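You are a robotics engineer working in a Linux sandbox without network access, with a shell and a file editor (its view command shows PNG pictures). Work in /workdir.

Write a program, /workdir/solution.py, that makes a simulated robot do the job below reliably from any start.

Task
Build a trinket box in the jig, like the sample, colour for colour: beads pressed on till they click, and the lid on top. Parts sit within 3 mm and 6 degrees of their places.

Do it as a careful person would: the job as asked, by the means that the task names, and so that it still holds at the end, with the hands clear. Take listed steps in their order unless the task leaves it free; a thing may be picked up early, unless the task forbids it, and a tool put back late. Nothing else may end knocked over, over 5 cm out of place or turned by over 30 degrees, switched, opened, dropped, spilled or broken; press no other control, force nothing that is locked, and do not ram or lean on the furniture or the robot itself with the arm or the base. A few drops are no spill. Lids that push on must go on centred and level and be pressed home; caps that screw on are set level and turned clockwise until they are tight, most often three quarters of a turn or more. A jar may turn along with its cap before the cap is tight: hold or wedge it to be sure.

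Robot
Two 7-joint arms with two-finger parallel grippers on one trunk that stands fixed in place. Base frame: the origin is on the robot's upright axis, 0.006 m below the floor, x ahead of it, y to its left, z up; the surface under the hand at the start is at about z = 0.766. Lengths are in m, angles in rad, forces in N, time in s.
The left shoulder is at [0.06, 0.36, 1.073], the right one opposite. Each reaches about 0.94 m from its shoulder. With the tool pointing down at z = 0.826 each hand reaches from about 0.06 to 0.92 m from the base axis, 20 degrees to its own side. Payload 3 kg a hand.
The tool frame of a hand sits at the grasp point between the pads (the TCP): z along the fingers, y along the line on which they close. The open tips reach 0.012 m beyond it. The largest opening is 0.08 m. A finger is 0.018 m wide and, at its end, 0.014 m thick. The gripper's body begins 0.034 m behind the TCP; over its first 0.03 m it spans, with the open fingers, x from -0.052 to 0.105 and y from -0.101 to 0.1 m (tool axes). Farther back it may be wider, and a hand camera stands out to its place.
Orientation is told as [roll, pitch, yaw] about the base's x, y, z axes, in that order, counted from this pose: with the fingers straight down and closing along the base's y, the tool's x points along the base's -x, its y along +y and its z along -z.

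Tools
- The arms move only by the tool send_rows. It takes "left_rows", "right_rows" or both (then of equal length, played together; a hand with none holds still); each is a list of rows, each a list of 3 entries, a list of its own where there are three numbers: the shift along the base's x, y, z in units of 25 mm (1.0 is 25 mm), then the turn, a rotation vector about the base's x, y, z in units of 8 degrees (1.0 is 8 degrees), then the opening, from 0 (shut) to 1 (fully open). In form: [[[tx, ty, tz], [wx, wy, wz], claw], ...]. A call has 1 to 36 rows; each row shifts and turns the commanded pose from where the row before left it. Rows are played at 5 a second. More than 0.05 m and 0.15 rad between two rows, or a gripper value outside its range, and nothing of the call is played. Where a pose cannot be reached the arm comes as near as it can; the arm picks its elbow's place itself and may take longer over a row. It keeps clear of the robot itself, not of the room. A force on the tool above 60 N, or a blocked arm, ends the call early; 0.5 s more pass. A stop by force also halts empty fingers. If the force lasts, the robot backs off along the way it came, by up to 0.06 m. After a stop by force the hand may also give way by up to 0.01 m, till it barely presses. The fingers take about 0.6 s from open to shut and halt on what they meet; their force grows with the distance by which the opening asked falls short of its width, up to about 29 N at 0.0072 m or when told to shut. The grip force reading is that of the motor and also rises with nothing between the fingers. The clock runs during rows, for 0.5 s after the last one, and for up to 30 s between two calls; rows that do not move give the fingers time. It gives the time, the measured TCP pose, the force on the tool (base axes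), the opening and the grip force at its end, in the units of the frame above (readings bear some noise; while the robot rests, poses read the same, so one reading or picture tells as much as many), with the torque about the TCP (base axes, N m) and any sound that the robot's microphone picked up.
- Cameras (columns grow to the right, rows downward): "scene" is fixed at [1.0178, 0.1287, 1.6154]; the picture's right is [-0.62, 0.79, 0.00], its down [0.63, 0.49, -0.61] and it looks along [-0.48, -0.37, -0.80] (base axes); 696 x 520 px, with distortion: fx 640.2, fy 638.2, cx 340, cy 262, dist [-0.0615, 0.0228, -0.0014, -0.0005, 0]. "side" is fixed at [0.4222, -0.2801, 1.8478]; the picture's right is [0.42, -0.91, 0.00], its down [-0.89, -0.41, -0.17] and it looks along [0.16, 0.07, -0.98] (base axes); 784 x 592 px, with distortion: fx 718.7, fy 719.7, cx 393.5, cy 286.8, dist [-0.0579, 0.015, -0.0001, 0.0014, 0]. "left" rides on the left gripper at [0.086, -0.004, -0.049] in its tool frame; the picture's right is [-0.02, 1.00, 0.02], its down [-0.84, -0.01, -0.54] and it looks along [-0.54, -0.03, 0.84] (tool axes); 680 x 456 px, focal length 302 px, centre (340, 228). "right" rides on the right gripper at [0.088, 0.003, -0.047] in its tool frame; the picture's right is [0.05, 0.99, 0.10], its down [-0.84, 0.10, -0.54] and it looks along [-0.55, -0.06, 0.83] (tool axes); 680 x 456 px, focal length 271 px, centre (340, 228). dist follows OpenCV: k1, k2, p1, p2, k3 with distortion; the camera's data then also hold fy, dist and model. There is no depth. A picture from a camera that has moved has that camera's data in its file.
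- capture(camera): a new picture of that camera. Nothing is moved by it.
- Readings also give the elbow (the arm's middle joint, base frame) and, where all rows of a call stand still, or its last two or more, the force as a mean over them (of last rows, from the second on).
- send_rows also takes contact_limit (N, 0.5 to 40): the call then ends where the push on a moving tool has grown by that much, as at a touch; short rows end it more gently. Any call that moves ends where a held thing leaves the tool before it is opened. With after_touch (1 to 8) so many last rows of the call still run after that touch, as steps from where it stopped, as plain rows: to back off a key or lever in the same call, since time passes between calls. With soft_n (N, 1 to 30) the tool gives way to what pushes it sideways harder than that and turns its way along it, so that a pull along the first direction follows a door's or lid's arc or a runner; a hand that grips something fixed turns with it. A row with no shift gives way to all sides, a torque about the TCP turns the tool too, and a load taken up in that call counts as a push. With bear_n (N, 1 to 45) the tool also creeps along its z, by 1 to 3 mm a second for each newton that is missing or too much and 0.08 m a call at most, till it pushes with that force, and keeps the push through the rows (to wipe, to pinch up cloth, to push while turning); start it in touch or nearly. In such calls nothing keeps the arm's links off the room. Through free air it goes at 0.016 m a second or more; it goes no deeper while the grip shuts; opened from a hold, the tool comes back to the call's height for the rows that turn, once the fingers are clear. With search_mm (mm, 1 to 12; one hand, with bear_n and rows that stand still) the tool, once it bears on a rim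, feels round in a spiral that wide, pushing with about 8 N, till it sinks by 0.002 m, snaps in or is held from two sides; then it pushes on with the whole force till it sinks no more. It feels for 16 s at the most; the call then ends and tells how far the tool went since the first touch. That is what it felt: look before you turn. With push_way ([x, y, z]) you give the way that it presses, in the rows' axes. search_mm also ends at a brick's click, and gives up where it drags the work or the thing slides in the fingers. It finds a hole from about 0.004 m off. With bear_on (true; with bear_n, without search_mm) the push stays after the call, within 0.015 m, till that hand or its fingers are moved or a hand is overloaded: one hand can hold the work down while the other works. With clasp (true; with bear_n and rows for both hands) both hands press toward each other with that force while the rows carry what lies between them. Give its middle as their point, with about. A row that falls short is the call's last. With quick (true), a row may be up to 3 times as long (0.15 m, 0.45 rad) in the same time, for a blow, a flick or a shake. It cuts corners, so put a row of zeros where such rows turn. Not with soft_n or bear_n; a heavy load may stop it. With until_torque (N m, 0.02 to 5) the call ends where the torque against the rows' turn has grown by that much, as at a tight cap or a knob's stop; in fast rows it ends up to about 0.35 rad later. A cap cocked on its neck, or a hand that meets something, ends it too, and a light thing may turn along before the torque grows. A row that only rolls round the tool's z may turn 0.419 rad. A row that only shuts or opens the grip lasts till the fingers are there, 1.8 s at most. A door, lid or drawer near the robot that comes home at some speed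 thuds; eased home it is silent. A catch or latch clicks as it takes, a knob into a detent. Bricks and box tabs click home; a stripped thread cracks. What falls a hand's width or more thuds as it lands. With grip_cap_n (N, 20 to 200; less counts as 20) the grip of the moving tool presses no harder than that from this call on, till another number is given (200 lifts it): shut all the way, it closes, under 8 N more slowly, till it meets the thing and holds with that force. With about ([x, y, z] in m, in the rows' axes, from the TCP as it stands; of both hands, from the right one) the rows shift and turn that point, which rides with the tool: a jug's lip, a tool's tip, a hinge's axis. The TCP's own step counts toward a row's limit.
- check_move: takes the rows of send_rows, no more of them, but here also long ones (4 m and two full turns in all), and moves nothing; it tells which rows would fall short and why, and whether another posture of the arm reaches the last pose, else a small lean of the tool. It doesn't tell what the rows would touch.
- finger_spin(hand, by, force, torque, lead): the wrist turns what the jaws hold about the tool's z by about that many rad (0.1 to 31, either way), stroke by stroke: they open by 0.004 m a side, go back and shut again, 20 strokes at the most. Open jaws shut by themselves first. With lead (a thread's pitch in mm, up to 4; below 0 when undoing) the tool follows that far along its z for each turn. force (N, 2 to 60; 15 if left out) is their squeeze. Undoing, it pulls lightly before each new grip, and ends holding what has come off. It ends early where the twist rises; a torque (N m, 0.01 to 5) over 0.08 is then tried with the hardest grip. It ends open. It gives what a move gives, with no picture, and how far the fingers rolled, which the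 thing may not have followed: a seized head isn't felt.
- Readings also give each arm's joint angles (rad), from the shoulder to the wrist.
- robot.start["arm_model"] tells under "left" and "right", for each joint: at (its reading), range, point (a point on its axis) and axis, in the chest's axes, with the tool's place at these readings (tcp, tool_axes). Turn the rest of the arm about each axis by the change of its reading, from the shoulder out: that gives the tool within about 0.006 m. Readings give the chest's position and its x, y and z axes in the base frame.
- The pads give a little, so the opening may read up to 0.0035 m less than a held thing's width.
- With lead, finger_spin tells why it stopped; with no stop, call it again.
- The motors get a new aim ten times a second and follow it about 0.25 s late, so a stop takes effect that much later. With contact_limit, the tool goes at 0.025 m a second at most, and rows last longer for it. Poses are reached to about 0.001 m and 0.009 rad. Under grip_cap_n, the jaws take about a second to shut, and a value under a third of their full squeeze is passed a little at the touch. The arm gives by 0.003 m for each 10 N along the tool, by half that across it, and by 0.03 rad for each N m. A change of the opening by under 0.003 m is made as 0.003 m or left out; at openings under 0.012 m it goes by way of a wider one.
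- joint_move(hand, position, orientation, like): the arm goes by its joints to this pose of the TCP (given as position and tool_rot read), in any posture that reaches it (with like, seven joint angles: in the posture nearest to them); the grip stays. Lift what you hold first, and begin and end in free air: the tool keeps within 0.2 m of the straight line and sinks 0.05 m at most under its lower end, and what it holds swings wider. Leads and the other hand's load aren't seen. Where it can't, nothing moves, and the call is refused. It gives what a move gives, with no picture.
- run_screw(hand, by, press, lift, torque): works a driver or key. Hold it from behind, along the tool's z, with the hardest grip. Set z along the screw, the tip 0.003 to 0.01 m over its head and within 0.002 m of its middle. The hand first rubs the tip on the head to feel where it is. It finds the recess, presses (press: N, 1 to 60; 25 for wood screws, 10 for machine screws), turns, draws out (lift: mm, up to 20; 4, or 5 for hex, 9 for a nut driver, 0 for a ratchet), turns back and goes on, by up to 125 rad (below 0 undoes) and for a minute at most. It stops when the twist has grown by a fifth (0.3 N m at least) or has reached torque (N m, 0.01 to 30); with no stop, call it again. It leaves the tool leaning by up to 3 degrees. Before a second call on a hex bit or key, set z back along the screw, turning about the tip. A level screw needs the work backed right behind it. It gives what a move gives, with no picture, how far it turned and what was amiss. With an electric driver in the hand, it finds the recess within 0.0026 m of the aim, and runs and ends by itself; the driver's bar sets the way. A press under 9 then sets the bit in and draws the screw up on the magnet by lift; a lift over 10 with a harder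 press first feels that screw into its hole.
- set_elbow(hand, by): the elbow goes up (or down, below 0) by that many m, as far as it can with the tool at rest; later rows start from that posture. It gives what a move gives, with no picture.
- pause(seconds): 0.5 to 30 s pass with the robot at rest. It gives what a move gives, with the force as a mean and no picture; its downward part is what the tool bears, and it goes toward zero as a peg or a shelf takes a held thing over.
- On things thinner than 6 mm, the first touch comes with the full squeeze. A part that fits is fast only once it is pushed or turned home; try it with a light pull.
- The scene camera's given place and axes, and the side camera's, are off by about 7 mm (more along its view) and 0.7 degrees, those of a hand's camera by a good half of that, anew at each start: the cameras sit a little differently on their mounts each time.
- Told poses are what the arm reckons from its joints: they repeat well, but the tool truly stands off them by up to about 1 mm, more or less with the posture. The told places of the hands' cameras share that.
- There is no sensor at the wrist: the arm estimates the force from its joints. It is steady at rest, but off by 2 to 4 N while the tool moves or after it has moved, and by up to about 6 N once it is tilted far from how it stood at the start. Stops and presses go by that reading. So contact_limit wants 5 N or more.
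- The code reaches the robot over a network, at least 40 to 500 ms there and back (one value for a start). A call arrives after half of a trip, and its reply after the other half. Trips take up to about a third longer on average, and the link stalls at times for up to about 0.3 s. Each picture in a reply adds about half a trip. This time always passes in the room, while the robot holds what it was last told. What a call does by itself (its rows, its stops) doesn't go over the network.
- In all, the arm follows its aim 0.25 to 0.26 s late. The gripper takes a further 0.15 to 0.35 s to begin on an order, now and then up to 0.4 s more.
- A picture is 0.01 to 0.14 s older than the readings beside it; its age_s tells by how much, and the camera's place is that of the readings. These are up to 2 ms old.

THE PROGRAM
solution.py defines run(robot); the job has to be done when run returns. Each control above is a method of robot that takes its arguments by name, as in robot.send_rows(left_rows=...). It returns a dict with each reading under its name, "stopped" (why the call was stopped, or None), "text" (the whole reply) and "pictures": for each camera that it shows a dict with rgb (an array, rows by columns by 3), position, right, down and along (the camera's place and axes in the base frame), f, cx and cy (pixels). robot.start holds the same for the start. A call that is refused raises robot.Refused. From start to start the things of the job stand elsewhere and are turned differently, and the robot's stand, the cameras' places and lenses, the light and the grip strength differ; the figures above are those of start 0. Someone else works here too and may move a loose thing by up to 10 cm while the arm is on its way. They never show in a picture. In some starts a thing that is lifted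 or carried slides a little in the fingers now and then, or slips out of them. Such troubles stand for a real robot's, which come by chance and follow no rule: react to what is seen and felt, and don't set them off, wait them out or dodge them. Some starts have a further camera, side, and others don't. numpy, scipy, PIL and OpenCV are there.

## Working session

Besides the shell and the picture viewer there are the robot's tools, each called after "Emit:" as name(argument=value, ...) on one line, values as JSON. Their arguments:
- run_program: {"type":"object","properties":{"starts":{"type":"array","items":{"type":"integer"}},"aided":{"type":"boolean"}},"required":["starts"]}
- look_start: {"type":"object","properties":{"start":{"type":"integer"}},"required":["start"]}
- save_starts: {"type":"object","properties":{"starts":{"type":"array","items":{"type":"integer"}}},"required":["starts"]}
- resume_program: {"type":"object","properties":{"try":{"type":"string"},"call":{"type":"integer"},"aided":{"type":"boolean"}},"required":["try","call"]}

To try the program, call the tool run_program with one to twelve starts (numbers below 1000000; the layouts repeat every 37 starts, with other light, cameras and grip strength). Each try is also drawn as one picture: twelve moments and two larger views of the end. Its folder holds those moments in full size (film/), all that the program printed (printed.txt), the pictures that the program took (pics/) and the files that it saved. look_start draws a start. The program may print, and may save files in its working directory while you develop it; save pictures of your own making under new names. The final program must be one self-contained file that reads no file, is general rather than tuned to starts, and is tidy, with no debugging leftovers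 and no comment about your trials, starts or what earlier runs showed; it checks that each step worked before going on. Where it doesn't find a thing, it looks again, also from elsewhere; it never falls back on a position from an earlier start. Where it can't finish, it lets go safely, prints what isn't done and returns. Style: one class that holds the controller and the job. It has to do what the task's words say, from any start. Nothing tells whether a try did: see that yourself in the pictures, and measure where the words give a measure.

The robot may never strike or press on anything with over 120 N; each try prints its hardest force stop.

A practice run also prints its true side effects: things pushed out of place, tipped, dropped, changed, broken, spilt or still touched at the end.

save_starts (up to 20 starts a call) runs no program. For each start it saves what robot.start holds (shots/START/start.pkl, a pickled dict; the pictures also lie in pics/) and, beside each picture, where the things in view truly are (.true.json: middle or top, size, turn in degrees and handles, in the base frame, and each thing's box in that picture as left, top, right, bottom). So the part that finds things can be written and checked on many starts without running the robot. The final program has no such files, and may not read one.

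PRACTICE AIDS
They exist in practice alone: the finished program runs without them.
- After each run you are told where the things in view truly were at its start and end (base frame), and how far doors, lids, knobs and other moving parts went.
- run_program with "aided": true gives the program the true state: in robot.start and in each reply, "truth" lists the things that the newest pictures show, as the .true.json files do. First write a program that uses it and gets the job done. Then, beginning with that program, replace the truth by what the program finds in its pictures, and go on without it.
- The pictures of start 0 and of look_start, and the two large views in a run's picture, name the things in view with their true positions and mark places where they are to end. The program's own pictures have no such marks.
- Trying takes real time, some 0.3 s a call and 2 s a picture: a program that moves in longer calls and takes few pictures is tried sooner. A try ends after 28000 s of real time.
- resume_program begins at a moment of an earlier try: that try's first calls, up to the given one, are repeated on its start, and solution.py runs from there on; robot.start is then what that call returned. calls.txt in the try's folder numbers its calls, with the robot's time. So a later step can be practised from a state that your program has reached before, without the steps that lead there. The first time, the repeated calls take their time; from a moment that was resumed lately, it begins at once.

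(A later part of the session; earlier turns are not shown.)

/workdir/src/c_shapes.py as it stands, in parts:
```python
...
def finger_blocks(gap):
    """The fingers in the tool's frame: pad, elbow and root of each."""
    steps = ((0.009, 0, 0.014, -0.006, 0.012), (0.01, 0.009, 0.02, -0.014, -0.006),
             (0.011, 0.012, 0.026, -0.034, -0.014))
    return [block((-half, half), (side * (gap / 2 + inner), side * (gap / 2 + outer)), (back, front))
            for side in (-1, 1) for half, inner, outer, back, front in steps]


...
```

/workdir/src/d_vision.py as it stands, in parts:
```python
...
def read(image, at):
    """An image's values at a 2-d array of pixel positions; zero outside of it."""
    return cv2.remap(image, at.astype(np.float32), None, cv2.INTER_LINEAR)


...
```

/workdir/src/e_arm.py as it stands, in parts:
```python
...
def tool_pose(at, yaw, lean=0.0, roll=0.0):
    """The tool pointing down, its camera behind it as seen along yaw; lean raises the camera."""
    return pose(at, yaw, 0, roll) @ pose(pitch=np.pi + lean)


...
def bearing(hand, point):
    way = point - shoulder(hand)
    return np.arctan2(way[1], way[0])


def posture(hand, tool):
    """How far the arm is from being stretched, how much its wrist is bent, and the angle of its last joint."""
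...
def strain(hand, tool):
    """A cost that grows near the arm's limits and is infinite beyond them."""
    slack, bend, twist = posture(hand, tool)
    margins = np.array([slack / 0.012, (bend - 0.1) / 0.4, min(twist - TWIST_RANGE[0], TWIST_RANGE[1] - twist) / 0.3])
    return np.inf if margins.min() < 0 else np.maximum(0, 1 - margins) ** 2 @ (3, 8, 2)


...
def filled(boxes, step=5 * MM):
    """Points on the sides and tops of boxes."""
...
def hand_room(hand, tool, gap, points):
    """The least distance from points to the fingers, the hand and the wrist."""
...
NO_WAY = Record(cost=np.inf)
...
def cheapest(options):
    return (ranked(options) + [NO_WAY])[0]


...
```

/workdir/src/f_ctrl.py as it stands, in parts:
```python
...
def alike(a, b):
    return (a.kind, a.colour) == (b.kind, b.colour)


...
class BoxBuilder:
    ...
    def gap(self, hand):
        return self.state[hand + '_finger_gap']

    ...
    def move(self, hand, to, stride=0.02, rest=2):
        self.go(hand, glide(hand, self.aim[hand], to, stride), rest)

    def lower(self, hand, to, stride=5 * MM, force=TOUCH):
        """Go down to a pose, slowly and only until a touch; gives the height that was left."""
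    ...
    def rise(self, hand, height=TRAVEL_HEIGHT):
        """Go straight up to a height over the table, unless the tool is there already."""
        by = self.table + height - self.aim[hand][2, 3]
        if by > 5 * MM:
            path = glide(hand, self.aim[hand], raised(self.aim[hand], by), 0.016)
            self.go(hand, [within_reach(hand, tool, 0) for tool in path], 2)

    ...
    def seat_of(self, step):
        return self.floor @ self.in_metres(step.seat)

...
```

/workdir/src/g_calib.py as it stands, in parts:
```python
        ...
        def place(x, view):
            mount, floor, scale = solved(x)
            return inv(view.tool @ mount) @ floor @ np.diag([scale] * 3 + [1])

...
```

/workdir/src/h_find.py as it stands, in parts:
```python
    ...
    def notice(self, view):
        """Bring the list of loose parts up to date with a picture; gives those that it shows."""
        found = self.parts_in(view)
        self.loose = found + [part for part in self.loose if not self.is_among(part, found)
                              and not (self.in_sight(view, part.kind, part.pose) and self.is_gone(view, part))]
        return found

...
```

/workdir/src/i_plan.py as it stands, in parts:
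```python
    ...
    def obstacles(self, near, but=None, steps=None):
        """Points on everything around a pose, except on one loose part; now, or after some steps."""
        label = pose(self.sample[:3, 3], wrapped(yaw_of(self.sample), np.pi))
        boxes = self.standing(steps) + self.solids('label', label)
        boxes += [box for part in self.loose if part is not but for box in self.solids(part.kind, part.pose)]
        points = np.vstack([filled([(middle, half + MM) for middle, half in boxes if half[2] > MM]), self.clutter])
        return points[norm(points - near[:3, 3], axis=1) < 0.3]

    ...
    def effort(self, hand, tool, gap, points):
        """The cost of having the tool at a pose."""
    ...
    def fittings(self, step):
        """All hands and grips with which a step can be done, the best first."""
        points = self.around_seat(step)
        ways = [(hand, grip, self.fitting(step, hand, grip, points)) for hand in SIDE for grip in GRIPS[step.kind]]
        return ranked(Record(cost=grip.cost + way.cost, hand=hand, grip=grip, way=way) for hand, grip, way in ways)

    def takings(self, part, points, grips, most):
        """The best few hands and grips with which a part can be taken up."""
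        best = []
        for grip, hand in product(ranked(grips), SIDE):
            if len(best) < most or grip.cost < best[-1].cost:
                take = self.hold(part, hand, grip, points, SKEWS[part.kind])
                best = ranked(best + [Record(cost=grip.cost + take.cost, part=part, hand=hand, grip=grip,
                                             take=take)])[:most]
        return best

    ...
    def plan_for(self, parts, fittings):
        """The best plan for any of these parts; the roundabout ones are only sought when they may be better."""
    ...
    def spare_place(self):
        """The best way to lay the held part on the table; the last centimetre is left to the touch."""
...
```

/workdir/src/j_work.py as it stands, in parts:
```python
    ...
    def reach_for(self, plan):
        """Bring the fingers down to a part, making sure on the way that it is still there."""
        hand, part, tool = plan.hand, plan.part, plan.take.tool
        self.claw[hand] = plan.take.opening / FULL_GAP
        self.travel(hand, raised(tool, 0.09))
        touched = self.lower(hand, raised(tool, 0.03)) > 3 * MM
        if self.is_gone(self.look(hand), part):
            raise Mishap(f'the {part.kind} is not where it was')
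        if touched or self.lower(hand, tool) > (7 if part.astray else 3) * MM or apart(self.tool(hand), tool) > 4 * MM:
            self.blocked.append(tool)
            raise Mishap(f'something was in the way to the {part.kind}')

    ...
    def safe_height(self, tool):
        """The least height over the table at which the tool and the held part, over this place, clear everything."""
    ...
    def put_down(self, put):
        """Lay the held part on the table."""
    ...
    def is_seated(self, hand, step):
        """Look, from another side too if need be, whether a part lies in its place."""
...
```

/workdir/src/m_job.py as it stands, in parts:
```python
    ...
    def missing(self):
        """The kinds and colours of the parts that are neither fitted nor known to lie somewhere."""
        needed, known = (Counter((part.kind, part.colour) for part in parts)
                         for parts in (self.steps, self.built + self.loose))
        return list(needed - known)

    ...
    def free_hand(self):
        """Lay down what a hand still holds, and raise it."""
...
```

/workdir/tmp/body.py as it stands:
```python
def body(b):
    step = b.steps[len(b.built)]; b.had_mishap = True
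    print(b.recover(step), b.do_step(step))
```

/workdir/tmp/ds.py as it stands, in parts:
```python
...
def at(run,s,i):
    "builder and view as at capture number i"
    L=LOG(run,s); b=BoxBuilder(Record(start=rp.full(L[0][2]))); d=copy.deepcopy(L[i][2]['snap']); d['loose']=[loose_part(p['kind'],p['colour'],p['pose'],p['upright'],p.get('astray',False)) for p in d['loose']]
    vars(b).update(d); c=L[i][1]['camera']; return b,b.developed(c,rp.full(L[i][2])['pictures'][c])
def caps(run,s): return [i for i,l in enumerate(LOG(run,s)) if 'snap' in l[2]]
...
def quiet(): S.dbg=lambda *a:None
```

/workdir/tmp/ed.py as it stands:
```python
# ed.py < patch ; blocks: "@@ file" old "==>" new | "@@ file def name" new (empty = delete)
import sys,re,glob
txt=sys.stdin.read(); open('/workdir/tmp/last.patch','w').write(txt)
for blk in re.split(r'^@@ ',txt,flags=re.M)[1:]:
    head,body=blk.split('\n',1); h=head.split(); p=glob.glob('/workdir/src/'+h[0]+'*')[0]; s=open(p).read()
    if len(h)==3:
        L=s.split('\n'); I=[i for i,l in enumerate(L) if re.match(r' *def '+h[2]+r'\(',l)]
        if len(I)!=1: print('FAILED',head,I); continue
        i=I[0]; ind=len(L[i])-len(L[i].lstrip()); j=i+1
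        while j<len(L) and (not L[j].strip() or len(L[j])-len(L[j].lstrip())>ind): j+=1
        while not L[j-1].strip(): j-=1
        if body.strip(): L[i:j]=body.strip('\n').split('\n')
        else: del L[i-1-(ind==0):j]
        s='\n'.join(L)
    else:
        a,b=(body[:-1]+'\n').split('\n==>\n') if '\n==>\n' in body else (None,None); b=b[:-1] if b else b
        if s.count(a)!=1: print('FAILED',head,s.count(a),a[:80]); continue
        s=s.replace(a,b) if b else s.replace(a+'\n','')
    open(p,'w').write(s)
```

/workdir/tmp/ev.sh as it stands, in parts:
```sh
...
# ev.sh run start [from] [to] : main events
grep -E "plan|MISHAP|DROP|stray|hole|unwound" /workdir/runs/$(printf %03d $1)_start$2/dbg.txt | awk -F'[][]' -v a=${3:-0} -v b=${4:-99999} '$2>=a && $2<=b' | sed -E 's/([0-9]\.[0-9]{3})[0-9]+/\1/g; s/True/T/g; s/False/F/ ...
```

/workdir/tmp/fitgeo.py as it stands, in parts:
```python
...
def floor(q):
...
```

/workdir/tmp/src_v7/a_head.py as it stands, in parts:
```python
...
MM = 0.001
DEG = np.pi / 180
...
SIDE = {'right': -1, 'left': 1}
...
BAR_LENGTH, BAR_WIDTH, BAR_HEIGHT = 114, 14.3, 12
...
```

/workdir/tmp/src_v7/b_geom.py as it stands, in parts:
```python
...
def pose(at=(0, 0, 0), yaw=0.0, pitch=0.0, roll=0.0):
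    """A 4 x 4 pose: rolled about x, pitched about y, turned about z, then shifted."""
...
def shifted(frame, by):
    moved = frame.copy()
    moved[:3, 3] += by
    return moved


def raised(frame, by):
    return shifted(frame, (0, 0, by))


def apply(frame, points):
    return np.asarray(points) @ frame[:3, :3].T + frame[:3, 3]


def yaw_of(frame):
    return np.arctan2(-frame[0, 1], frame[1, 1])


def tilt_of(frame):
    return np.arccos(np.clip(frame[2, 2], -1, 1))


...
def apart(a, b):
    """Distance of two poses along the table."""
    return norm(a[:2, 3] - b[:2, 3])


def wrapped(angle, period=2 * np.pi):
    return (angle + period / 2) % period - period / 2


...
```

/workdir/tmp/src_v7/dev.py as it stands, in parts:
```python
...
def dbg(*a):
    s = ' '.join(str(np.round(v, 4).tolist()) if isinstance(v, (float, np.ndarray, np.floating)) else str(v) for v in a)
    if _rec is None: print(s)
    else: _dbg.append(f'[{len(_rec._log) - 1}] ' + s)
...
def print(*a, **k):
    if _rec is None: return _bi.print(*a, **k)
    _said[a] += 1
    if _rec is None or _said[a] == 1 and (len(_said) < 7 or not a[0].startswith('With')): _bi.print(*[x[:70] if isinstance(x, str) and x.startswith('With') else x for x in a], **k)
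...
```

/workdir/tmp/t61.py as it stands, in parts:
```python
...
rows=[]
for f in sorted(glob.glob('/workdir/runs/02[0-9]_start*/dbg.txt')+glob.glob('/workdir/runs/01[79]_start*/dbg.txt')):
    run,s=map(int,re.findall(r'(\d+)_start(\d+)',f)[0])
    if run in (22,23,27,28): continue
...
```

```bash
cd /workdir; python3 tmp/ed.py <<'E'
@@ j_
        """Look, from another side too if need be, whether a part lies in its place."""
        ahead = bearing(hand, self.floor[:3, 3])
==>
        """Look, from another side too if need be, whether a part lies in its place. One lucky view is not enough."""
        ahead, shares = bearing(hand, self.floor[:3, 3]), []
@@ j_
            outlined = share > (0.55 if step.kind == 'bead' else 0.66)
==>
            shares.append(share)
            outlined = min(share, np.mean(shares) + 0.05) > (0.55 if step.kind == 'bead' else 0.66)
@@ m_
        if apart(place, self.seat_of(step)) < 0.07 and self.is_seated(hand, step):
            return True
==>
        let_go_there = (step.kind, step.colour) in self.missing() and apart(place, self.seat_of(step)) < 0.07
        if let_go_there and self.is_seated(hand, step):
            return True
E
./build.sh src/dev.py; cat tmp/t55.py | cut -c1-260; cat tmp/mock.py | cut -c1-220; cat tmp/allplan.sh
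```

```text
# stress: the wanted part is moved by 5..10 cm
from t8 import *
def go(b,st,F,log):
    for k in range(5):
        C=[p for p in b.loose if alike(p,st)]
        N=[o for o in b.loose if not alike(o,st) and any(apart(o.pose,p.pose)<0.08 for p in C)]
        P=b.plan_for([p for p in b.loose if p.astray],[]) or b.plan_for(C,F) or b.plan_for(N,[])
        if not P: return None
        pl=min(P,key=lambda plan: plan.cost + 10 * apart(plan.part.pose, b.seat_of(st)))
        log.append(f'{pl.action}{pl.cost:.0f}')
        if pl.action=='fit': return pl
        pl.part.astray=False
        pl.part.pose=pl.put.part if pl.action=='lay' else shifted(pl.part.pose,pl.shift)
for s in map(int,sys.argv[1:]):
    b=world(s); rng=np.random.default_rng(s); n=0; bad=[]
    for p in b.loose: p.astray=b.gets_walled_in(p)
    for i,st in enumerate(b.steps):
        F=b.fittings(st); pl=go(b,st,F,[]); part=pl.part; keep=[(p,p.pose) for p in b.loose]
        others=np.vstack([filled([x for p in b.loose if p is not part for x in b.solids(p.kind,p.pose)]+b.standing()+[block((0.135,0.2),(-0.07,0.05),(0,0.085),b.jig)])]); others[:,2]=b.table+0.004
        for t in range(6 if st.kind=='lid' else 2):
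            for _ in range(200):
                at=shifted(part.pose,rng.uniform(.05,.1)*pose(yaw=rng.uniform(0,6.28))[:3,0]); q=apply(inv(b.jig),at[:3,3])
                if b.room_around(part.kind,at,others)>0.012 and -0.18<q[0]<0.17: break
            else: continue
            n+=1; part.pose=at; log=[]; all_=b.loose; b.loose=[p for p in b.loose if p is part or not alike(p,st)]
            if not go(b,st,F,log): bad.append(f'{i}:{part.kind} {(q[:2]*1000).round()} {wrapped(yaw_of(inv(b.jig)@at),np.pi)/DEG:.0f} {log}')
            b.loose=all_
            for p,T in keep: p.pose=T
        b.forget(part); b.built.append(st)
    print(s,round(b.jig[0,3],2),n,len(bad),*bad,sep=' | ',flush=True)
from ds import *
class Mock:
    Refused=RuntimeError
    def __init__(s,b,pic): s.b=b; s.pic=pic; s.T={h:b.aim[h].copy() for h in SIDE}; s.n=0; s.rows=0
    def send_rows(s,**k):
        st=dict(s.b.state,stopped=None,heard=None); s.n+=1
        for h in SIDE:
            for t,w,c in k.get(h+'_rows',[]):
                assert norm(t)*0.025<0.05 and norm(w)*8*DEG<0.15 and 0<=c<=1,(t,w,c); s.rows+=1
                s.T[h]=shifted(s.T[h],np.array(t)*0.025); s.T[h][:3,:3]=Rotation.from_rotvec(np.array(w)*8*DEG).as_matrix()@s.T[h][:3,:3]
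            st[h+'_position']=s.T[h][:3,3]; st[h+'_tool_rot']=Rotation.from_matrix((s.T[h]@pose(pitch=-np.pi))[:3,:3]).as_euler('xyz'); st[h+'_finger_gap']=0.0135
        return st
    def capture(s,camera): return {'pictures':{camera:s.pic}}
def mocked(run,s,i):
    b,v=at(run,s,i); L=LOG(run,s); b.robot=Mock(b,list(rp.full(L[i][2])['pictures'].values())[0]); return b,v
(python3 t8.py $(seq 0 2 24) > a.txt 2>&1 &  python3 t8.py $(seq 1 2 23) > b.txt 2>&1; wait); cat a.txt b.txt | sort -n | python3 -c "
import sys
for l in sys.stdin:
  P=[p.strip() for p in l.split('|') if any(w in p for w in('lay','drag','NO'))]
  if P: print(*l.split()[:3],*P,sep=' | ')"
```

```bash
cd /workdir; cat src/h_find.py
```

```text
    # ------------------------------------------------------------ the loose parts and the sample

    def solids(self, kind, frame):
        return [(frame @ self.in_metres(middle), half * self.scale) for middle, half in DRAWINGS[kind].solids]

    def outline(self, kind, frame):
        return np.vstack([corners(box) for box in self.solids(kind, frame)])

    def standing(self, steps=None):
        """The solids of the jig, of what is built in it, and of the sample."""
        boxes = self.solids('jig', self.jig) + self.solids('floor', self.floor)
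        for step in self.built if steps is None else steps:
            boxes += self.solids(step.kind, self.seat_of(step))
        return boxes + ([] if self.sample is None else self.solids('sample', self.sample))

    def measure(self, view, kind, guess, search=8):
        """A thing's pose on a level by its edges, and the share of them that was found."""
        small = 'bead' in kind
        x, share = fit([(view, DRAWINGS[kind], lambda x: inv(view.frame) @ self.sized(guess @ pose(x[:3], x[3])))],
                       [2.5 * MM, 2.5 * MM, 0.3 * MM, (10 if small else 3) * DEG], search, spacing=1 if small else 2)
        return guess @ pose(x[:3], x[3]), share

    def by_holes(self, view, bar, along=25, across=7):
        """A bar's pose, slid to where its holes show best, and how much darker than their rims they are."""
        grid = level_grid([(-HOLE - along - 5, HOLE + along + 6), (-across - 5, across + 6)], BAR_HEIGHT, 1.0)
        light = np.log(read(view.rgb, project(view, apply(self.sized(bar), grid))).sum(2) + 30)
        rim = (abs(np.hypot(*np.mgrid[-5:6, -5:6]) - 4.6) < 0.5).astype(np.uint8)
        spot = np.maximum(cv2.erode(light, rim) - cv2.blur(light, (3, 3)), 0)[5:-5, 5:-5]
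        both = (spot[:-2 * HOLE] + spot[2 * HOLE:]) / 2
        i, j = np.unravel_index(both.argmax(), both.shape)
        return bar @ pose(np.array([i - along, j - across, 0]) * self.scale), both.max()

    def in_sight(self, view, kind, frame):
        """Whether a picture would show a thing at this pose whole and from well above."""
        return (apart(frame, view.frame) < SIGHT * (view.frame[2, 3] - self.table)
                and read_at(view, view.clear, self.outline(kind, frame)).min() > 0.5)

    def bead_in(self, view, guess):
        """A bead's pose, the share of its edges and whether its outline is that of an upright one."""
        at, share = self.measure(view, 'bead', guess)
        tries = [self.measure(view, 'lying bead', guess @ pose(yaw=yaw * DEG), 5)
                 for yaw in range(0, 360, 30) if share < 0.85]
        lying, better = max(tries, key=lambda result: result[1], default=(None, 0))
        return (at, share, True) if better < share + 0.1 else (lying, better, False)

    def hole_in(self, view, bead):
        """How plainly a picture shows a hole in a bead, and the way that it points."""
        middle = bead[:3, 3] + (0, 0, BEAD_RADIUS * self.scale)
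        eye = (view.frame[:3, 3] - middle) / norm(view.frame[:3, 3] - middle)

        def plainness(end):
            inner, rim = (apply(self.sized(end), ring(radius, BEAD_HEIGHT / 2)) for radius in (1, 5.2))
            inner_light, rim_light = (read_at(view, view.rgb, points).sum(1) for points in (inner, rim))
            darkness = 1 - inner_light.mean() / (np.percentile(rim_light, 25) + 1)
            on_bead = read_at(view, view.colours['plain'], rim).mean() > 0.7
            return darkness * on_bead * np.clip(3 * end[:3, 2] @ eye - 1, 0, 1)

        sideways = [pose(middle, yaw * DEG, pitch * DEG) for yaw in range(0, 360, 6) for pitch in (82, 90, 98)]
        end = max([pose(middle)] + sideways, key=plainness)
        in_view = read_at(view, blanked(view, self.standing(), MM), corners(self.solids('bead', bead)[0])).min() > 0.5
        return plainness(end) * in_view, end[:3, 2]

    def bar_in(self, view, guess):
        """A bar's pose, the share of its edges and whether its holes point up."""
        at, share = self.measure(view, 'bar', guess)
        slid, depth = self.by_holes(view, at)
        if depth > 0.12:
            return *self.measure(view, 'bar', slid, search=0), True
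        at, share = self.measure(view, 'edgewise bar', at)
        beside = apply(self.sized(at), at_height(both_sides(patch(100, 1, (0, 17))), 7))
        return at, share * (read_at(view, view.colours['paper'], beside).mean() > 0.55), False

    def examined(self, view, kind, colour, guess):
        """The part that lies at about this pose, if there is one."""
        if kind == 'lid':
            at, share, upright = *self.measure(view, kind, guess), True
        else:
            at, share, upright = self.bar_in(view, guess) if kind == 'bar' else self.bead_in(view, guess)
        if share < (0.7 if kind == 'bead' else 0.66) or not self.in_sight(view, kind, at):
            return None
        if colour == 'red':
            top = apply(self.sized(at), at_height(patch(70, 1), BAR_HEIGHT))
            is_pink = pinkness(read_at(view, view.balanced, top)) @ read_at(view, view.colours['red'], top) > 0
            colour = 'pink' if is_pink else 'purple'
        return loose_part(kind, colour, at, upright)

    def parts_in(self, view):
        """The loose parts that a picture shows well."""
        found = []
        area = around(view.frame, SIGHT * (view.frame[2, 3] - self.table) + 0.07)
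        for (kind, colour), (pattern, height, turn_step, room, most) in SOUGHT.items():
            boxes = self.standing() + [box for part in found for box in self.solids(part.kind, part.pose)]
            matched = match(view, pattern, area, self.table + height * self.scale, self.scale,
                            np.arange(0, 180, turn_step) * DEG, blanked(view, boxes, MM))
            for _, guess in peaks(matched, 0.62 if kind == 'bead' else 0.5, np.multiply(room, MM), most + 3):
                guess = raised(guess, -height * self.scale)
                ahead, aside, _ = apply(inv(self.jig), guess[:3, 3])
                if abs(ahead) < 0.22 and abs(aside) < 0.52 and self.in_sight(view, kind, guess):
                    part = self.examined(view, kind, colour, guess)
                    if part and not self.is_among(part, found):
                        found.append(part)
        return found

    def is_among(self, part, others):
        """Whether a part's middle lies in one of the others."""
        return any(self.room_around(other.kind, other.pose, part.pose[None, :3, 3]) < 5 * MM for other in others)

    def stray_in(self, views, kind, colour, near):
        """A part that lies anyhow, also on or against other things, as pictures from several sides show it."""
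        pattern, height, turn_step, room, _ = SOUGHT[kind, tone_of(colour)]
        known = [(part, part.pose) for part in self.loose] + [(step, self.seat_of(step)) for step in self.built]
        boxes = self.solids('sample', self.sample) + (self.standing([]) if colour == 'plain' else [])
        for thing, at in known:
            looks_alike = (thing.kind, tone_of(thing.colour)) == (kind, tone_of(colour))
            if looks_alike or (thing.kind, colour) == ('lid', 'plain'):
                boxes += self.solids(thing.kind, at)
        masks = [blanked(view, boxes, 2 * MM) for view in views]
        seeds = []
        for (view, mask), z in product(zip(views, masks), (0.01, 0.045, 0.08)):
            matched = match(view, pattern, around(near, 0.17), self.table + z, self.scale,
                            np.arange(0, 180, 2 * turn_step) * DEG, mask)
            seeds += [seed for _, seed in peaks(matched, 0.2, np.multiply(room, MM), 2)]
        if not seeds:
            return None
        tilts = {'bar': (25, 0), 'bead': (0, 0), 'lid': (20, 20)}[kind]
        spread = np.r_[0.012, 0.012, 0.02, np.radians((10, *tilts))]
        score, at = match_in_space(views, masks, pattern, self.scale, seeds, spread)
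        dbg('stray', kind, colour, score, at[:3, 3], yaw_of(at) / DEG, tilt_of(at) / DEG)
        ahead, _, up = apply(inv(self.jig), at[:3, 3])
        if score < (0.7 if kind == 'lid' else 0.33) or not 0 < up < 0.11 or ahead > 0.125:
            return None
        return loose_part(kind, colour, at @ pose((0, 0, -height * self.scale)), astray=True)

    def is_gone(self, view, part):
        """Whether a picture shows bare paper where a part was."""
        points = apply(self.sized(part.pose), at_height(patch(9 if part.kind == 'bead' else 100, 3), 9))
        seen = read_at(view, blanked(view, self.standing(), MM), points)
        return seen.mean() > 0.3 and read_at(view, view.colours['paper'], points) @ seen > 0.25 * seen.sum()

    def notice(self, view):
        """Bring the list of loose parts up to date with a picture; gives those that it shows."""
        found = self.parts_in(view)
        self.loose = found + [part for part in self.loose if not self.is_among(part, found)
                              and not (self.in_sight(view, part.kind, part.pose) and self.is_gone(view, part))]
        return found

    def forget(self, part):
        self.loose = [other for other in self.loose if other is not part]

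    def sample_in(self, view):
        """The sample's pose by one picture, and the share of its edges that bear it out."""
        matched = match(view, SAMPLE_PATTERN, WORK_AREA, self.table + (CARD + 74) * self.scale, self.scale,
                        np.arange(0, 180, 5) * DEG, step=3 * MM)
        return max([self.measure(view, 'sample', raised(guess, -74 * self.scale) @ pose(yaw=turn), search=12)
                    for _, guess in peaks(matched, 0.45, (0.1, 0.1), 2) for turn in (0, np.pi / 2)],
                   key=lambda result: result[1], default=(None, 0.0))

    def layer_votes(self, view):
        """For each layer of the sample and each colour: how much of it a picture shows on the sample's sides."""
        votes = np.zeros((len(COLOURS), len(COLOURS)))
        for layer, side in product(range(len(COLOURS)), (-1, 1)):
            bar = self.sample @ self.in_metres(bar_seat(layer, side))
            face = apply(self.sized(bar), at_height(patch(64, 1, (0, side * BAR_WIDTH / 2)), BAR_HEIGHT / 2))
            to_eye = view.frame[:3, 3] - face.mean(0)
            if side * bar[:3, 1] @ to_eye > 0.3 * norm(to_eye):
                seen = {name: read_at(view, view.colours[name] * view.clear, face)
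                        for name in ('red', 'plain', 'green')}
                pink = pinkness(read_at(view, view.balanced, face)) > 0.3
                seen.update(pink=seen['red'] * pink, purple=seen['red'] * ~pink)
                votes[layer] += [seen[colour].mean() for colour in COLOURS]
        return votes

    def read_sample(self, views):
        """Find the sample, look at its sides, and give the colours of its layers from the bottom up."""
        sightings = [self.sample_in(view) for view in views]
        self.sample = max(sightings, key=lambda result: result[1])[0]
        if self.sample is None:
            return None
        hand = 'left' if self.sample[1, 3] > self.jig[1, 3] else 'right'
        ahead = bearing(hand, self.sample[:3, 3])
        facing = ahead + wrapped(yaw_of(self.sample) - ahead, np.pi / 2)
        close = []
        for turn in (0, 90, -90, 20, 70):
            yaw = facing + SIDE[hand] * turn * DEG
            foot = apply(pose(self.sample[:3, 3], yaw), (-0.05, 0, 0.02))
            close.append(self.look_at(hand, foot, tool_pose(foot, yaw, -8 * DEG), 0.15))
            sightings.append(self.sample_in(close[-1]))
            self.sample, share = max(sightings, key=lambda result: result[1])
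            votes = sum(self.layer_votes(view) for view in close)
            *_, (second, _), (first, order) = sorted((votes[range(len(order)), order].sum(), order)
                                                     for order in permutations(range(len(COLOURS))))
            dbg('sample', share, self.sample[:3, 3], votes)
            if share > 0.5 and first - second > 1.3:
                return [COLOURS[index] for index in order]
        return None

    def survey(self, hand, asides=(0.0, 0.16, 0.31)):
        """Pictures of a hand's side of the table."""
        points = [apply(self.jig, (-0.085, SIDE[hand] * aside, 0)) for aside in asides]
        return [self.look_at(hand, point, tool_pose(point, yaw_of(self.jig), 12 * DEG), 0.23) for point in points]

    def looks_round(self, hand, point, lean, height):
        """Pictures of a point from four sides, taken as they are asked for."""
        yaws = bearing(hand, point) - SIDE[hand] * np.radians((-80, 10, 95, 180))
        now = swing_and_turn(hand, self.aim[hand])[1]
        for yaw in yaws if abs(yaws[0] - now) < abs(yaws[-1] - now) else yaws[::-1]:
            yield self.look_at(hand, point, tool_pose(point, yaw, lean * DEG), height)

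    def clutter_in(self, views):
        """Points on whatever stands behind the jig: all that no picture shows as bare paper, and the table's back."""
        strip = level_grid([(0.105, BACK + 0.04), (-0.55, 0.22)], 0, 5 * MM)
        grid, paper = apply(self.jig, strip), False
        for view in views:
            seen = read(view.colours['paper'] * view.clear, project(view, grid))
            seen *= norm(grid - view.frame[:3, 3], axis=2) < 2.4 * (view.frame[2, 3] - self.table)
            paper |= cv2.erode(seen, np.ones((3, 3))) > 0.5
        taken = (~paper | (strip[..., 0] > BACK)).astype(np.uint8)
        feet = grid[::2, ::2][cv2.morphologyEx(taken, cv2.MORPH_OPEN, np.ones((7, 7)), borderValue=0)[::2, ::2] > 0]
        return np.vstack([feet + (0, 0, z) for z in np.linspace(0.01, CLUTTER_HEIGHT, 5)])
```

```bash
cd /workdir; python3 tmp/ed.py <<'E'
@@ m_
        """Lay down what a hand still holds, and raise it."""
==>
        """Lay down what a hand still holds, and raise it. True if it held something."""
@@ m_
        if self.held and self.gap(hand) > 5 * MM:
            self.rise(hand, self.safe_height(self.aim[hand]))
            self.put_down(self.spare_place())
        self.held = None
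        self.rise(hand)
==>
        holding = self.held is not None and self.gap(hand) > 5 * MM
        if holding:
            self.rise(hand, self.safe_height(self.aim[hand]))
            self.put_down(self.spare_place())
        self.held = None
        self.rise(hand)
        return holding
@@ m_
        self.free_hand()
        self.loose = [part for part in self.loose if not part.astray]
        let_go_there = (step.kind, step.colour) in self.missing() and apart(place, self.seat_of(step)) < 0.07
        if let_go_there and self.is_seated(hand, step):
==>
        laid_down = self.free_hand()
        self.loose = [part for part in self.loose if not part.astray]
        if not laid_down and apart(place, self.seat_of(step)) < 0.07 and self.is_seated(hand, step):
E
./build.sh src/dev.py
cd tmp; cat t8.py | cut -c1-240 | head -30; cat > t62.py <<'E'
from ds import *
import glob,re
n=0
for f in sorted(glob.glob('/workdir/runs/02[0-9]_start*/dbg.txt')+glob.glob('/workdir/runs/01[1479]_start*/dbg.txt')):
    run,s=map(int,re.findall(r'(\d+)_start(\d+)',f)[0])
    if run in (22,23,27,28): continue
    n+=1; txt=open(f).read()
    k=len(re.findall('not where it was',txt))
    if k: print(run,s,k,'|',' '.join(re.findall(r'plan \d+ (?:\w+ )?\w+ (drag|lay|fit|turn)',txt[txt.index('not where it was'):])[:4]), 'DEAD' if 'can be taken' in txt else '')
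print(n)
E
python3 t62.py
```

```text
from mock import *
def world(s):
    b=BoxBuilder(Record(start=tr.load(s))); T=tr.things(s); x,y,a=tr.jig(s)
    bar=[t for t in T if 'bar' in t['name']][0]; b.table=bar['foot_top_z'][0]; b.scale=bar['size'][0]/114
    b.jig=b.floor=pose((x,y,b.table),wrapped(a*DEG,np.pi))
    b.sample=b.jig@pose((-0.012,0.347,0.005))
    for t in T:
        k=[k for k,w in(('bar','drilled'),('bead','bead'),('lid','knobbed')) if w in t['name']]
        if k: b.loose.append(loose_part(k[0],t['name'].split()[0] if k[0]=='bar' else None,pose((*t['centre'][:2],b.table),t['yaw']*DEG)))
        if 'sample' in t['name']: b.sample=pose((*t['centre'][:2],b.table+0.005),(t['yaw']+90)*DEG)@pose((0.019,0,0))
    b.clutter=filled([block((0.135,0.2),(-0.07,0.05),(0,0.085),b.jig),block((0.175,0.2),(-0.55,0.22),(0,0.085),b.jig)],0.012)
    b.steps=[Record(kind='bar',colour=c,seat=bar_seat(l,sd)) for l,c in enumerate(COLOURS) for sd in(-1,1)]+[Record(kind='bead',colour=None,seat=x) for x in BEAD_SEATS]+[Record(kind='lid',colour=None,seat=LID_SEAT)]
    return b
def cover(s):
    b=world(s); st=tr.load(s); b.robot=Mock(b,None); V=[]
    def look(h):
        p=dict(st['pictures'][h]); F=b.tool(h)@b.told_mount[h]; p.update(position=F[:3,3],right=F[:3,0],down=F[:3,1],along=F[:3,2]); b.state[h+'_finger_gap']=0.08
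        return b.developed(h,p)
    b.look=look; b.notice=lambda v:None
    for h in SIDE: V+=b.survey(h)
    n=[(sum(b.in_sight(v,p.kind,p.pose) for v in V),p) for p in b.loose]
    return [k for k,p in n],[(p.kind,(apply(inv(b.jig),p.pose[:3,3])[:2]*1000).round().tolist()) for k,p in n if k==0]
if __name__=='__main__':
  for s in map(int,sys.argv[1:]):
    b=world(s); t0=time.time(); out=[]
    for p in b.loose: p.astray=b.gets_walled_in(p)
    out.append(f'{time.time()-t0:.0f}s')
    for i,st in enumerate(b.steps):
        F=b.fittings(st); C=[p for p in b.loose if alike(p,st)]
        if not F: out.append(f'{i}:NOFIT')
29 159 1 | fit lay fit fit DEAD
29 161 1 | drag fit drag DEAD
29 165 1 | fit fit drag fit 
120
```

```bash
cd /workdir/runs; cat 02[0-9]_start*/dbg.txt | grep MISHAP | sed -E 's/^\[[0-9]+\] MISHAP //; s/row [0-9]+/row N/; s/(right|left) //g' | cut -c1-90 | sort | uniq -c | sort -rn | head -30; cd ../tmp; (time python3 t55.py 4 6 9 > a.txt) 2>&1 | grep real & python3 t55.py 11 13 17 > b.txt; wait; cat a.txt b.txt
```

```text
    113 the arm was stopped: dropped
     25 the arm was stopped: stopped in row N (hand): the held thing the tool; the commanded pose 
     19 the bar is not as it was
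      6 no bead can be taken
      5 the lid is not in its place
      5 the bead is not as it was
      3 the bar is not where it was
      2 the lid is not as it was
      2 the bar sits badly in the fingers
      2 no plain bar can be taken
      2 no green bar can be taken
      1 the fingers missed the bead
      1 the bead slipped out
      1 the bar is not in its place
      1 no lid can be taken
real	0m46.093s
4 | 0.8 | 30 | 0
6 | 0.78 | 30 | 0
9 | 0.78 | 30 | 0
11 | 0.83 | 30 | 0
13 | 0.82 | 30 | 2 | 2:bar [ 69. 151.] 89 [] | 2:bar [ 51. 220.] 89 []
17 | 0.83 | 30 | 1 | 0:bar [ 124. -118.] -22 []
```

```bash
cd /workdir; grep -n -A12 "^def finger_blocks" src/c_shapes.py; grep -n -A3 "^def wrapped" src/b_geom.py; grep -n "HAND_CORNERS" src/*.py | head -3; cp -r src tmp/src_v8
```

```text
101:def finger_blocks(gap):
102-    """The fingers in the tool's frame: pad, elbow and root of each."""
103-    steps = ((0.009, 0, 0.014, -0.006, 0.012), (0.01, 0.009, 0.02, -0.014, -0.006),
104-             (0.011, 0.012, 0.026, -0.034, -0.014))
105-    return [block((-half, half), (side * (gap / 2 + inner), side * (gap / 2 + outer)), (back, front))
106-            for side in (-1, 1) for half, inner, outer, back, front in steps]
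107-
108-
109-HAND_BLOCKS = [block((-0.019, 0.019), (-0.102, 0.102), (-0.06, -0.034)),     # gripper body
110-               block((-0.028, 0.028), (-0.104, 0.104), (-0.11, -0.055)),
111-               block((-0.053, -0.02), (-0.018, 0.018), (-0.082, -0.043)),    # box on its back
112-               block((0.07, 0.117), (-0.022, 0.022), (-0.085, -0.046)),      # camera
113-               block((0.02, 0.08), (-0.01, 0.01), (-0.1, -0.066)),           # its bracket
50:def wrapped(angle, period=2 * np.pi):
51-    return (angle + period / 2) % period - period / 2
52-
53-
src/c_shapes.py:115:HAND_CORNERS = np.vstack([corners(box) for box in HAND_BLOCKS + finger_blocks(0)])
src/i_plan.py:19:        ahead, _, up = apply(inv(self.jig) @ tool, HAND_CORNERS).T
```

```bash
cd /workdir; python3 tmp/ed.py <<'E'
@@ i_ def stroke
    def touches(self, part, shift, offsets):
        """Poses from which the shut fingertips can shift a bar, each with the depth that they press and a cost.

        They rub on the trailing half of its top, lest it tip over; to shift it broadside they rather hook behind it.
        """
        across = shift @ part.pose[:3, 1] / norm(shift)
        top, fingers = (BAR_HEIGHT if part.upright else BAR_WIDTH) * self.scale, filled(finger_blocks(0), 2 * MM)
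        for lean, offset, yaw in product((12, 28, 40, 50), offsets, range(0, 360, 15)):
            tool = tool_pose((offset * self.scale, 0, 0), yaw * DEG, lean * DEG) @ pose((0.009, 0, -0.012))
            cost = 0.03 * lean + 0.1 * abs(offset - offsets[0])
            if abs(across) > 0.85:
                _, aside, up = apply(raised(tool, HOOK_HEIGHT), fingers).T
                back = (np.sign(across) * aside[up < top + 2 * MM]).max() + 9 * MM
                hook = shifted(tool, (0, -np.sign(across) * back, HOOK_HEIGHT))
                yield part.pose @ hook, 0, cost + 0.1 * abs(wrapped(yaw, 90))
                cost += 0.15 * lean
            yield part.pose @ shifted(tool, (0, -3 * MM * across, top)), 4 * MM, cost

    def stroke(self, part, points, shift, least_cost=0, offsets=(0, -25, 25, -45, 45)):
        """The best hand and path that move a bar by a shift with the shut fingertips."""
        best = NO_WAY
        for (start, depth, cost), hand in product(self.touches(part, shift, offsets), SIDE):
            path = [shifted(raised(start, -depth), share * shift) for share in (0, 0.5, 1)]
            cost += least_cost
            for tool in [start] + path:
                cost += self.effort(hand, tool, 0, points) if cost < best.cost else 0
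            best = cheapest([best, Record(cost=cost, action='drag', part=part, hand=hand,
                                          take=Record(tool=start, opening=0), path=path, shift=shift)])
        return best
@@ i_
        """The best plan that draws a bar, with the shut fingertips on its top, to where it is easy to go on with."""
==>
        """The best plan that slides a bar, with the shut fingertips, to where it is easy to go on with."""
@@ a_
RELEASE = 0.005 
==>
HOOK_HEIGHT = 0.006         # of fingertips that push a bar along the table
RELEASE = 0.005 
E
./build.sh src/dev.py; cd tmp; cat > t63.py <<'E'
from ds import *
quiet()
def show(b,pl):
    if pl.action!='drag': return f'{pl.action} {pl.hand} {pl.cost:.1f}'
    T=inv(pl.part.pose)@pl.take.tool; hook=abs(pl.path[0][2,3]-pl.take.tool[2,3])<1e-4
    return f"{'hook' if hook else 'rub'} {pl.hand} cost {pl.cost:.1f} shift {(pl.shift[:2]*1000).round()} at {(apply(T,(-0.009,0,0.012))*1000).round()} lean {180-tilt_of(pl.take.tool)/DEG:.0f} yaw {yaw_of(T)/DEG:.0f} slack {posture(pl.hand,pl.take.tool)[0]*1000:.0f}"
if __name__=='__main__':
  for a in sys.argv[1:]:
    r,s,i=map(int,a.split(':'))
    i=max(c for c in caps(r,s) if c<=i); b,v=at(r,s,i); b.notice(v); st=b.steps[len(b.built)]; t=time.time()
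    P=b.plan_for([p for p in b.loose if p.astray],[]) or b.plan_for([p for p in b.loose if alike(p,st)],b.fittings(st))
    print(a,f'{time.time()-t:.0f}s',*[show(b,p) for p in P[:1]],flush=True)
E
python3 t63.py 29:161:171 29:161:187 29:159:195 29:154:154 29:157:189 29:158:111 29:165:246 26:122:46 24:83:192 20:48:45 25:91:260
```

```text
29:161:171 2s rub right cost 27.2 shift [-14.  48.] at [ 0. -1. 11.] lean 40 yaw 90 slack 13
29:161:187 1s
29:159:195 1s
29:154:154 2s rub right cost 11.8 shift [-9. 23.] at [ 0. -3. 12.] lean 12 yaw 90 slack 17
29:157:189 4s hook right cost 11.8 shift [-15. -20.] at [ -0. -17.   6.] lean 50 yaw 90 slack 40
29:158:111 2s rub left cost 11.6 shift [-11.  22.] at [-0. -3. 12.] lean 12 yaw 180 slack 59
29:165:246 3s hook left cost 9.8 shift [-22. -12.] at [  0. -10.   6.] lean 12 yaw 90 slack 88Traceback (most recent call last):
  File "/workdir/tmp/t63.py", line 10, in <module>
    i=max(c for c in caps(r,s) if c<=i); b,v=at(r,s,i); b.notice(v); st=b.steps[len(b.built)]; t=time.time()
                                                                        ~~~~~~~^^^^^^^^^^^^^^
IndexError: list index out of range
```

```bash
cd /workdir/tmp; cat > t64.py <<'E'
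from t63 import *
r,s,i=map(int,sys.argv[1].split(':'))
i=max(c for c in caps(r,s) if c<=i); b,v=at(r,s,i); b.notice(v); st=b.steps[len(b.built)]
part=[p for p in b.loose if alike(p,st)][0]; pts=b.obstacles(part.pose,part); tall=pts[pts[:,2]>b.table+0.008]
print(part.pose[:3,3],yaw_of(part.pose)/DEG, apply(inv(b.jig),part.pose[:3,3]))
for hand in SIDE:
  for name,(y,z) in {'rub':(0,0.0115),'hook':(0.016,0.006)}.items():
    for off in (-45,-25,0,25,45):
        R=[]; why=Counter()
        for lean,yaw,roll in product((20,28,34,40,46,52,58),range(0,360,6),(0,)):
            sg=np.sign(part.pose[0,1])
            T=part.pose@tool_pose((off*b.scale,sg*y,z),yaw*DEG,lean*DEG)@pose((0.009,0,-0.012))
            if strain(hand,T)==np.inf: continue
            c=b.effort(hand,T,0,tall)
            if c<np.inf: R.append((round(c,1),lean,yaw))
            else: why[round(hand_room(hand,T,0,tall)*200)*5]+=1
        print(hand,name,off,len(R),[tuple(map(float,x)) for x in sorted(R)[:2]],dict(why))
E
python3 t64.py 29:161:187
```

```text
[ 0.88 -0.04  0.77] 86.56391664135397 [ 0.05  0.13 -0.  ]
right rub -45 6 [(0.3, 40.0, 78.0), (1.1, 34.0, 72.0)] {0: 43, -5: 2, -10: 1, -15: 1}
right rub -25 4 [(0.2, 40.0, 78.0), (0.8, 40.0, 84.0)] {0: 39, -5: 2, -15: 1}
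right rub 0 4 [(1.2, 40.0, 84.0), (1.5, 52.0, 72.0)] {0: 26}
right rub 25 10 [(2.0, 58.0, 78.0), (2.2, 52.0, 84.0)] {0: 11, -5: 2}
right rub 45 8 [(4.2, 52.0, 90.0), (5.0, 46.0, 102.0)] {0: 2}
right hook -45 0 [] {0: 27, -10: 1, -15: 2, -5: 1, -25: 1}
right hook -25 1 [(4.7, 46.0, 78.0)] {0: 20, -10: 2}
right hook 0 0 [] {0: 9, -5: 1, -10: 1}
right hook 25 0 [] {}
right hook 45 0 [] {}
left rub -45 0 [] {}
left rub -25 0 [] {}
left rub 0 0 [] {}
left rub 25 0 [] {0: 1}
left rub 45 10 [(3.5, 58.0, 102.0), (4.1, 46.0, 90.0)] {-5: 1, 0: 1}
left hook -45 0 [] {}
left hook -25 0 [] {}
left hook 0 0 [] {}
left hook 25 0 [] {}
left hook 45 0 [] {}
```

```bash
cd /workdir/tmp; cat resume.py | cut -c1-250; cat > body60.py <<'E'
def body(b):
    hand='right'; b.claw[hand]=0.0
    def tell(tag):
        T=[(t['centre'],t['yaw'],t['tilt']) for t in b.state.get('truth',[]) if 'plain drilled' in t['name'] and t['centre'][1]>-0.12]
        print(tag,np.round(b.tool(hand)[:3,3]*1000,1).tolist(),b.state[hand+'_ft_force'],T)
    start=b.aim[hand].copy(); start[:3,3]=(0.8768,-0.0394,0.7959)
    b.lower(hand,start); tell('down')
    b.move(hand,raised(start,-0.004),0.005,rest=1); tell('pressed')
    for k in range(10):
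        b.move(hand,shifted(b.aim[hand],(-0.003,0.0006,0)),0.005,rest=1); tell(k)
E
python3 resume.py body60.py 29:161:174
```

```text
# resume.py body.py run:start:snapcall ... : dev solution that takes the builder's state from a snapshot and runs body(b)
from ds import *
import base64,zlib,subprocess
D=[]
for a in sys.argv[2:]:
    run,s,i=map(int,a.split(':')); L=LOG(run,s); d=dict(L[i][2]['snap']); d.pop('state')
    d['told_mount']=BoxBuilder(Record(start=rp.full(L[0][2]))).told_mount; d['tag']=a; d['clutter']=d['clutter'].astype(np.float32); D.append(d)
open('/workdir/tmp/_res.py','w').write(f'''
import base64,zlib
def _plain_run(robot):
    st=robot.pause(seconds=0.5)
    b=BoxBuilder(Record(start=dict(st,pictures={{h:robot.capture(camera=h)['pictures'][h] for h in SIDE}}))); b.robot=robot
    D=_pickle.loads(zlib.decompress(base64.b64decode({base64.b64encode(zlib.compress(pickle.dumps(D)))!r})))
    d=min(D,key=lambda d:sum(norm(d['aim'][h]-b.tool(h)) for h in SIDE)); d['loose']=[loose_part(p['kind'],p['colour'],p['pose'],p['upright'],p.get('astray',False)) for p in d['loose']]
    vars(b).update(d); body(b)
'''+open(sys.argv[1]).read())
subprocess.run(['/workdir/build.sh','src/dev.py','tmp/_res.py'])
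```

```bash
cd /workdir; sed -n '172,177p' runs/029_start161/calls.txt | cut -c1-120
```

```text
172 430.4 s send_rows
173 434.0 s send_rows
174 434.1 s capture
175 436.5 s send_rows
176 438.0 s send_rows
177 440.8 s send_rows
```

Emit:
resume_program(try="029_start161", call=174, aided=true)

```text
start 161: the program crashed; ended at 438 s after 4 calls; force stops 0; side effects: the hand isn't clear of tb bar10; picture: runs/030_start161/film.png
truly, at the start (base frame, m): purple drilled bar middle [0.798, -0.317, 0.775], turned -151.0 degrees; purple drilled bar middle [0.821, -0.37, 0.775], turned -133.0 degrees; plain drilled bar middle [0.814, -0.017, 0.775], turned 86.0 degrees; plain drilled bar middle [0.81, 0.097, 0.775], turned -1.0 degrees; green drilled bar middle [0.724, -0.043, 0.775], turned -63.0 degrees; green drilled bar middle [0.744, -0.478, 0.775], turned -154.0 degrees; pink drilled bar middle [0.706, 0.048, 0.775], turned -19.0 degrees; pink drilled bar middle [0.796, -0.244, 0.775], turned 175.0 degrees; knobbed stick lid middle [0.672, -0.336, 0.784], turned -105.0 degrees; corner bead middle [0.682, -0.204, 0.778], turned -89.0 degrees; corner bead middle [0.674, -0.026, 0.778], turned -128.0 degrees; corner bead middle [0.644, -0.098, 0.778], turned -136.0 degrees; corner bead middle [0.709, -0.234, 0.778], turned -44.0 degrees; sample trinket box middle [0.807, 0.185, 0.815], turned -81.0 degrees; dowelled stick floor middle [0.824, -0.168, 0.806], turned -93.0 degrees
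truly, at the end (base frame, m): purple drilled bar middle [0.778, -0.167, 0.792], turned -93.0 degrees; purple drilled bar middle [0.868, -0.17, 0.792], turned -93.0 degrees; plain drilled bar middle [0.877, -0.041, 0.775], turned 86.0 degrees; plain drilled bar middle [0.821, -0.214, 0.804], turned -2.0 degrees; green drilled bar middle [0.724, -0.043, 0.775], turned -63.0 degrees; green drilled bar middle [0.744, -0.478, 0.775], turned -154.0 degrees; pink drilled bar middle [0.706, 0.048, 0.775], turned -19.0 degrees; pink drilled bar middle [0.796, -0.244, 0.775], turned 175.0 degrees; knobbed stick lid middle [0.672, -0.336, 0.784], turned -105.0 degrees; corner bead middle [0.682, -0.204, 0.778], turned -89.0 degrees; corner bead middle [0.674, -0.026, 0.778], turned -128.0 degrees; corner bead middle [0.644, -0.098, 0.778], turned -136.0 degrees; corner bead middle [0.709, -0.234, 0.778], turned -44.0 degrees; dowelled stick floor middle [0.823, -0.169, 0.806], turned -93.0 degrees; pen stand with a star middle [1.007, -0.19, 0.811], turned -86.0 degrees; sample trinket box middle [0.807, 0.185, 0.815], turned -81.0 degrees
real 3 cpu 0
Traceback (most recent call last):
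  File "solution.py", line 1949, in run
    try: _plain_run(_rec)
         ~~~~~~~~~~^^^^^^
  File "solution.py", line 1989, in _plain_run
    vars(b).update(d); body(b)
                       ~~~~^^^
  File "solution.py", line 1996, in body
    b.lower(hand,start); tell('down')
                         ~~~~^^^^^^^^
  File "solution.py", line 1994, in tell
    print(tag,np.round(b.tool(hand)[:3,3]*1000,1).tolist(),b.state[hand+'_ft_force'],T)
    ~~~~~^^^^^^^^^^^^^^^^^^^^^^^^^^^^^^^^^^^^^^^^^^^^^^^^^^^^^^^^^^^^^^^^^^^^^^^^^^^^^^
  File "solution.py", line 1975, in print
    _said[a] += 1
    ~~~~~^^^
TypeError: unhashable type: 'list'
```

```bash
cd /workdir/tmp; sed -i "s/        print(tag,/        _bi.print(tag,/" body60.py; python3 resume.py body60.py 29:161:174
```

```text
(no output)
```

Emit:
resume_program(try="029_start161", call=174, aided=true)

```text
start 161: the program ran to its end; ended at 453 s after 15 calls; force stops 0; side effects: the hand isn't clear of tb bar10; picture: runs/031_start161/film.png
truly, at the start (base frame, m): purple drilled bar middle [0.798, -0.317, 0.775], turned -151.0 degrees; purple drilled bar middle [0.821, -0.37, 0.775], turned -133.0 degrees; plain drilled bar middle [0.814, -0.017, 0.775], turned 86.0 degrees; plain drilled bar middle [0.81, 0.097, 0.775], turned -1.0 degrees; green drilled bar middle [0.724, -0.043, 0.775], turned -63.0 degrees; green drilled bar middle [0.744, -0.478, 0.775], turned -154.0 degrees; pink drilled bar middle [0.706, 0.048, 0.775], turned -19.0 degrees; pink drilled bar middle [0.796, -0.244, 0.775], turned 175.0 degrees; knobbed stick lid middle [0.672, -0.336, 0.784], turned -105.0 degrees; corner bead middle [0.682, -0.204, 0.778], turned -89.0 degrees; corner bead middle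 [0.674, -0.026, 0.778], turned -128.0 degrees; corner bead middle [0.644, -0.098, 0.778], turned -136.0 degrees; corner bead middle [0.709, -0.234, 0.778], turned -44.0 degrees; sample trinket box middle [0.807, 0.185, 0.815], turned -81.0 degrees; dowelled stick floor middle [0.824, -0.168, 0.806], turned -93.0 degrees
truly, at the end (base frame, m): purple drilled bar middle [0.778, -0.167, 0.792], turned -93.0 degrees; purple drilled bar middle [0.868, -0.17, 0.792], turned -93.0 degrees; plain drilled bar middle [0.878, -0.041, 0.775], turned 87.0 degrees; plain drilled bar middle [0.821, -0.214, 0.804], turned -2.0 degrees; green drilled bar middle [0.724, -0.043, 0.775], turned -63.0 degrees; green drilled bar middle [0.744, -0.478, 0.775], turned -154.0 degrees; pink drilled bar middle [0.706, 0.048, 0.775], turned -19.0 degrees; pink drilled bar middle [0.796, -0.244, 0.775], turned 175.0 degrees; knobbed stick lid middle [0.672, -0.336, 0.784], turned -105.0 degrees; corner bead middle [0.682, -0.204, 0.778], turned -89.0 degrees; corner bead middle [0.674, -0.026, 0.778], turned -128.0 degrees; corner bead middle [0.644, -0.098, 0.778], turned -136.0 degrees; corner bead middle [0.709, -0.234, 0.778], turned -44.0 degrees; dowelled stick floor middle [0.823, -0.169, 0.806], turned -93.0 degrees; sample trinket box middle [0.807, 0.185, 0.815], turned -81.0 degrees; pen stand with a star middle [1.007, -0.19, 0.811], turned -86.0 degrees
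down [876.4, -39.3, 796.6] [-0.7, 0.7, 1.9] [([0.877, -0.041, 0.775], 86.0, 0)]
pressed [877.8, -38.9, 795.9] [-0.9, 1.3, 5.3] [([0.877, -0.041, 0.775], 86.0, 0)]
0 [874.5, -38.0, 795.9] [0.9, 0.8, 5.8] [([0.877, -0.041, 0.775], 86.0, 0)]
1 [871.4, -38.2, 796.0] [0.9, 0.7, 7.1] [([0.877, -0.041, 0.775], 86.0, 0)]
2 [868.3, -37.6, 796.1] [1.5, 0.1, 7.7] [([0.877, -0.041, 0.775], 86.0, 0)]
3 [865.8, -36.3, 795.5] [1.5, -0.2, 6.3] [([0.877, -0.041, 0.775], 86.0, 1)]
4 [862.5, -36.4, 795.6] [1.0, -0.3, 5.7] [([0.875, -0.041, 0.777], 86.0, 15)]
5 [859.3, -36.4, 795.3] [0.8, -1.1, 4.7] [([0.873, -0.041, 0.778], 86.0, 30)]
6 [855.4, -35.6, 791.7] [1.3, 0.0, 0.5] [([0.878, -0.041, 0.775], 87.0, 0)]
7 [852.8, -35.7, 792.2] [1.5, 0.0, -0.5] [([0.878, -0.041, 0.775], 87.0, 0)]
8 [850.1, -35.1, 792.4] [1.0, -0.7, 0.4] [([0.878, -0.041, 0.775], 87.0, 0)]
9 [846.7, -34.6, 792.6] [1.0, -0.1, -1.3] [([0.878, -0.041, 0.775], 87.0, 0)]
real 15 cpu 0
```

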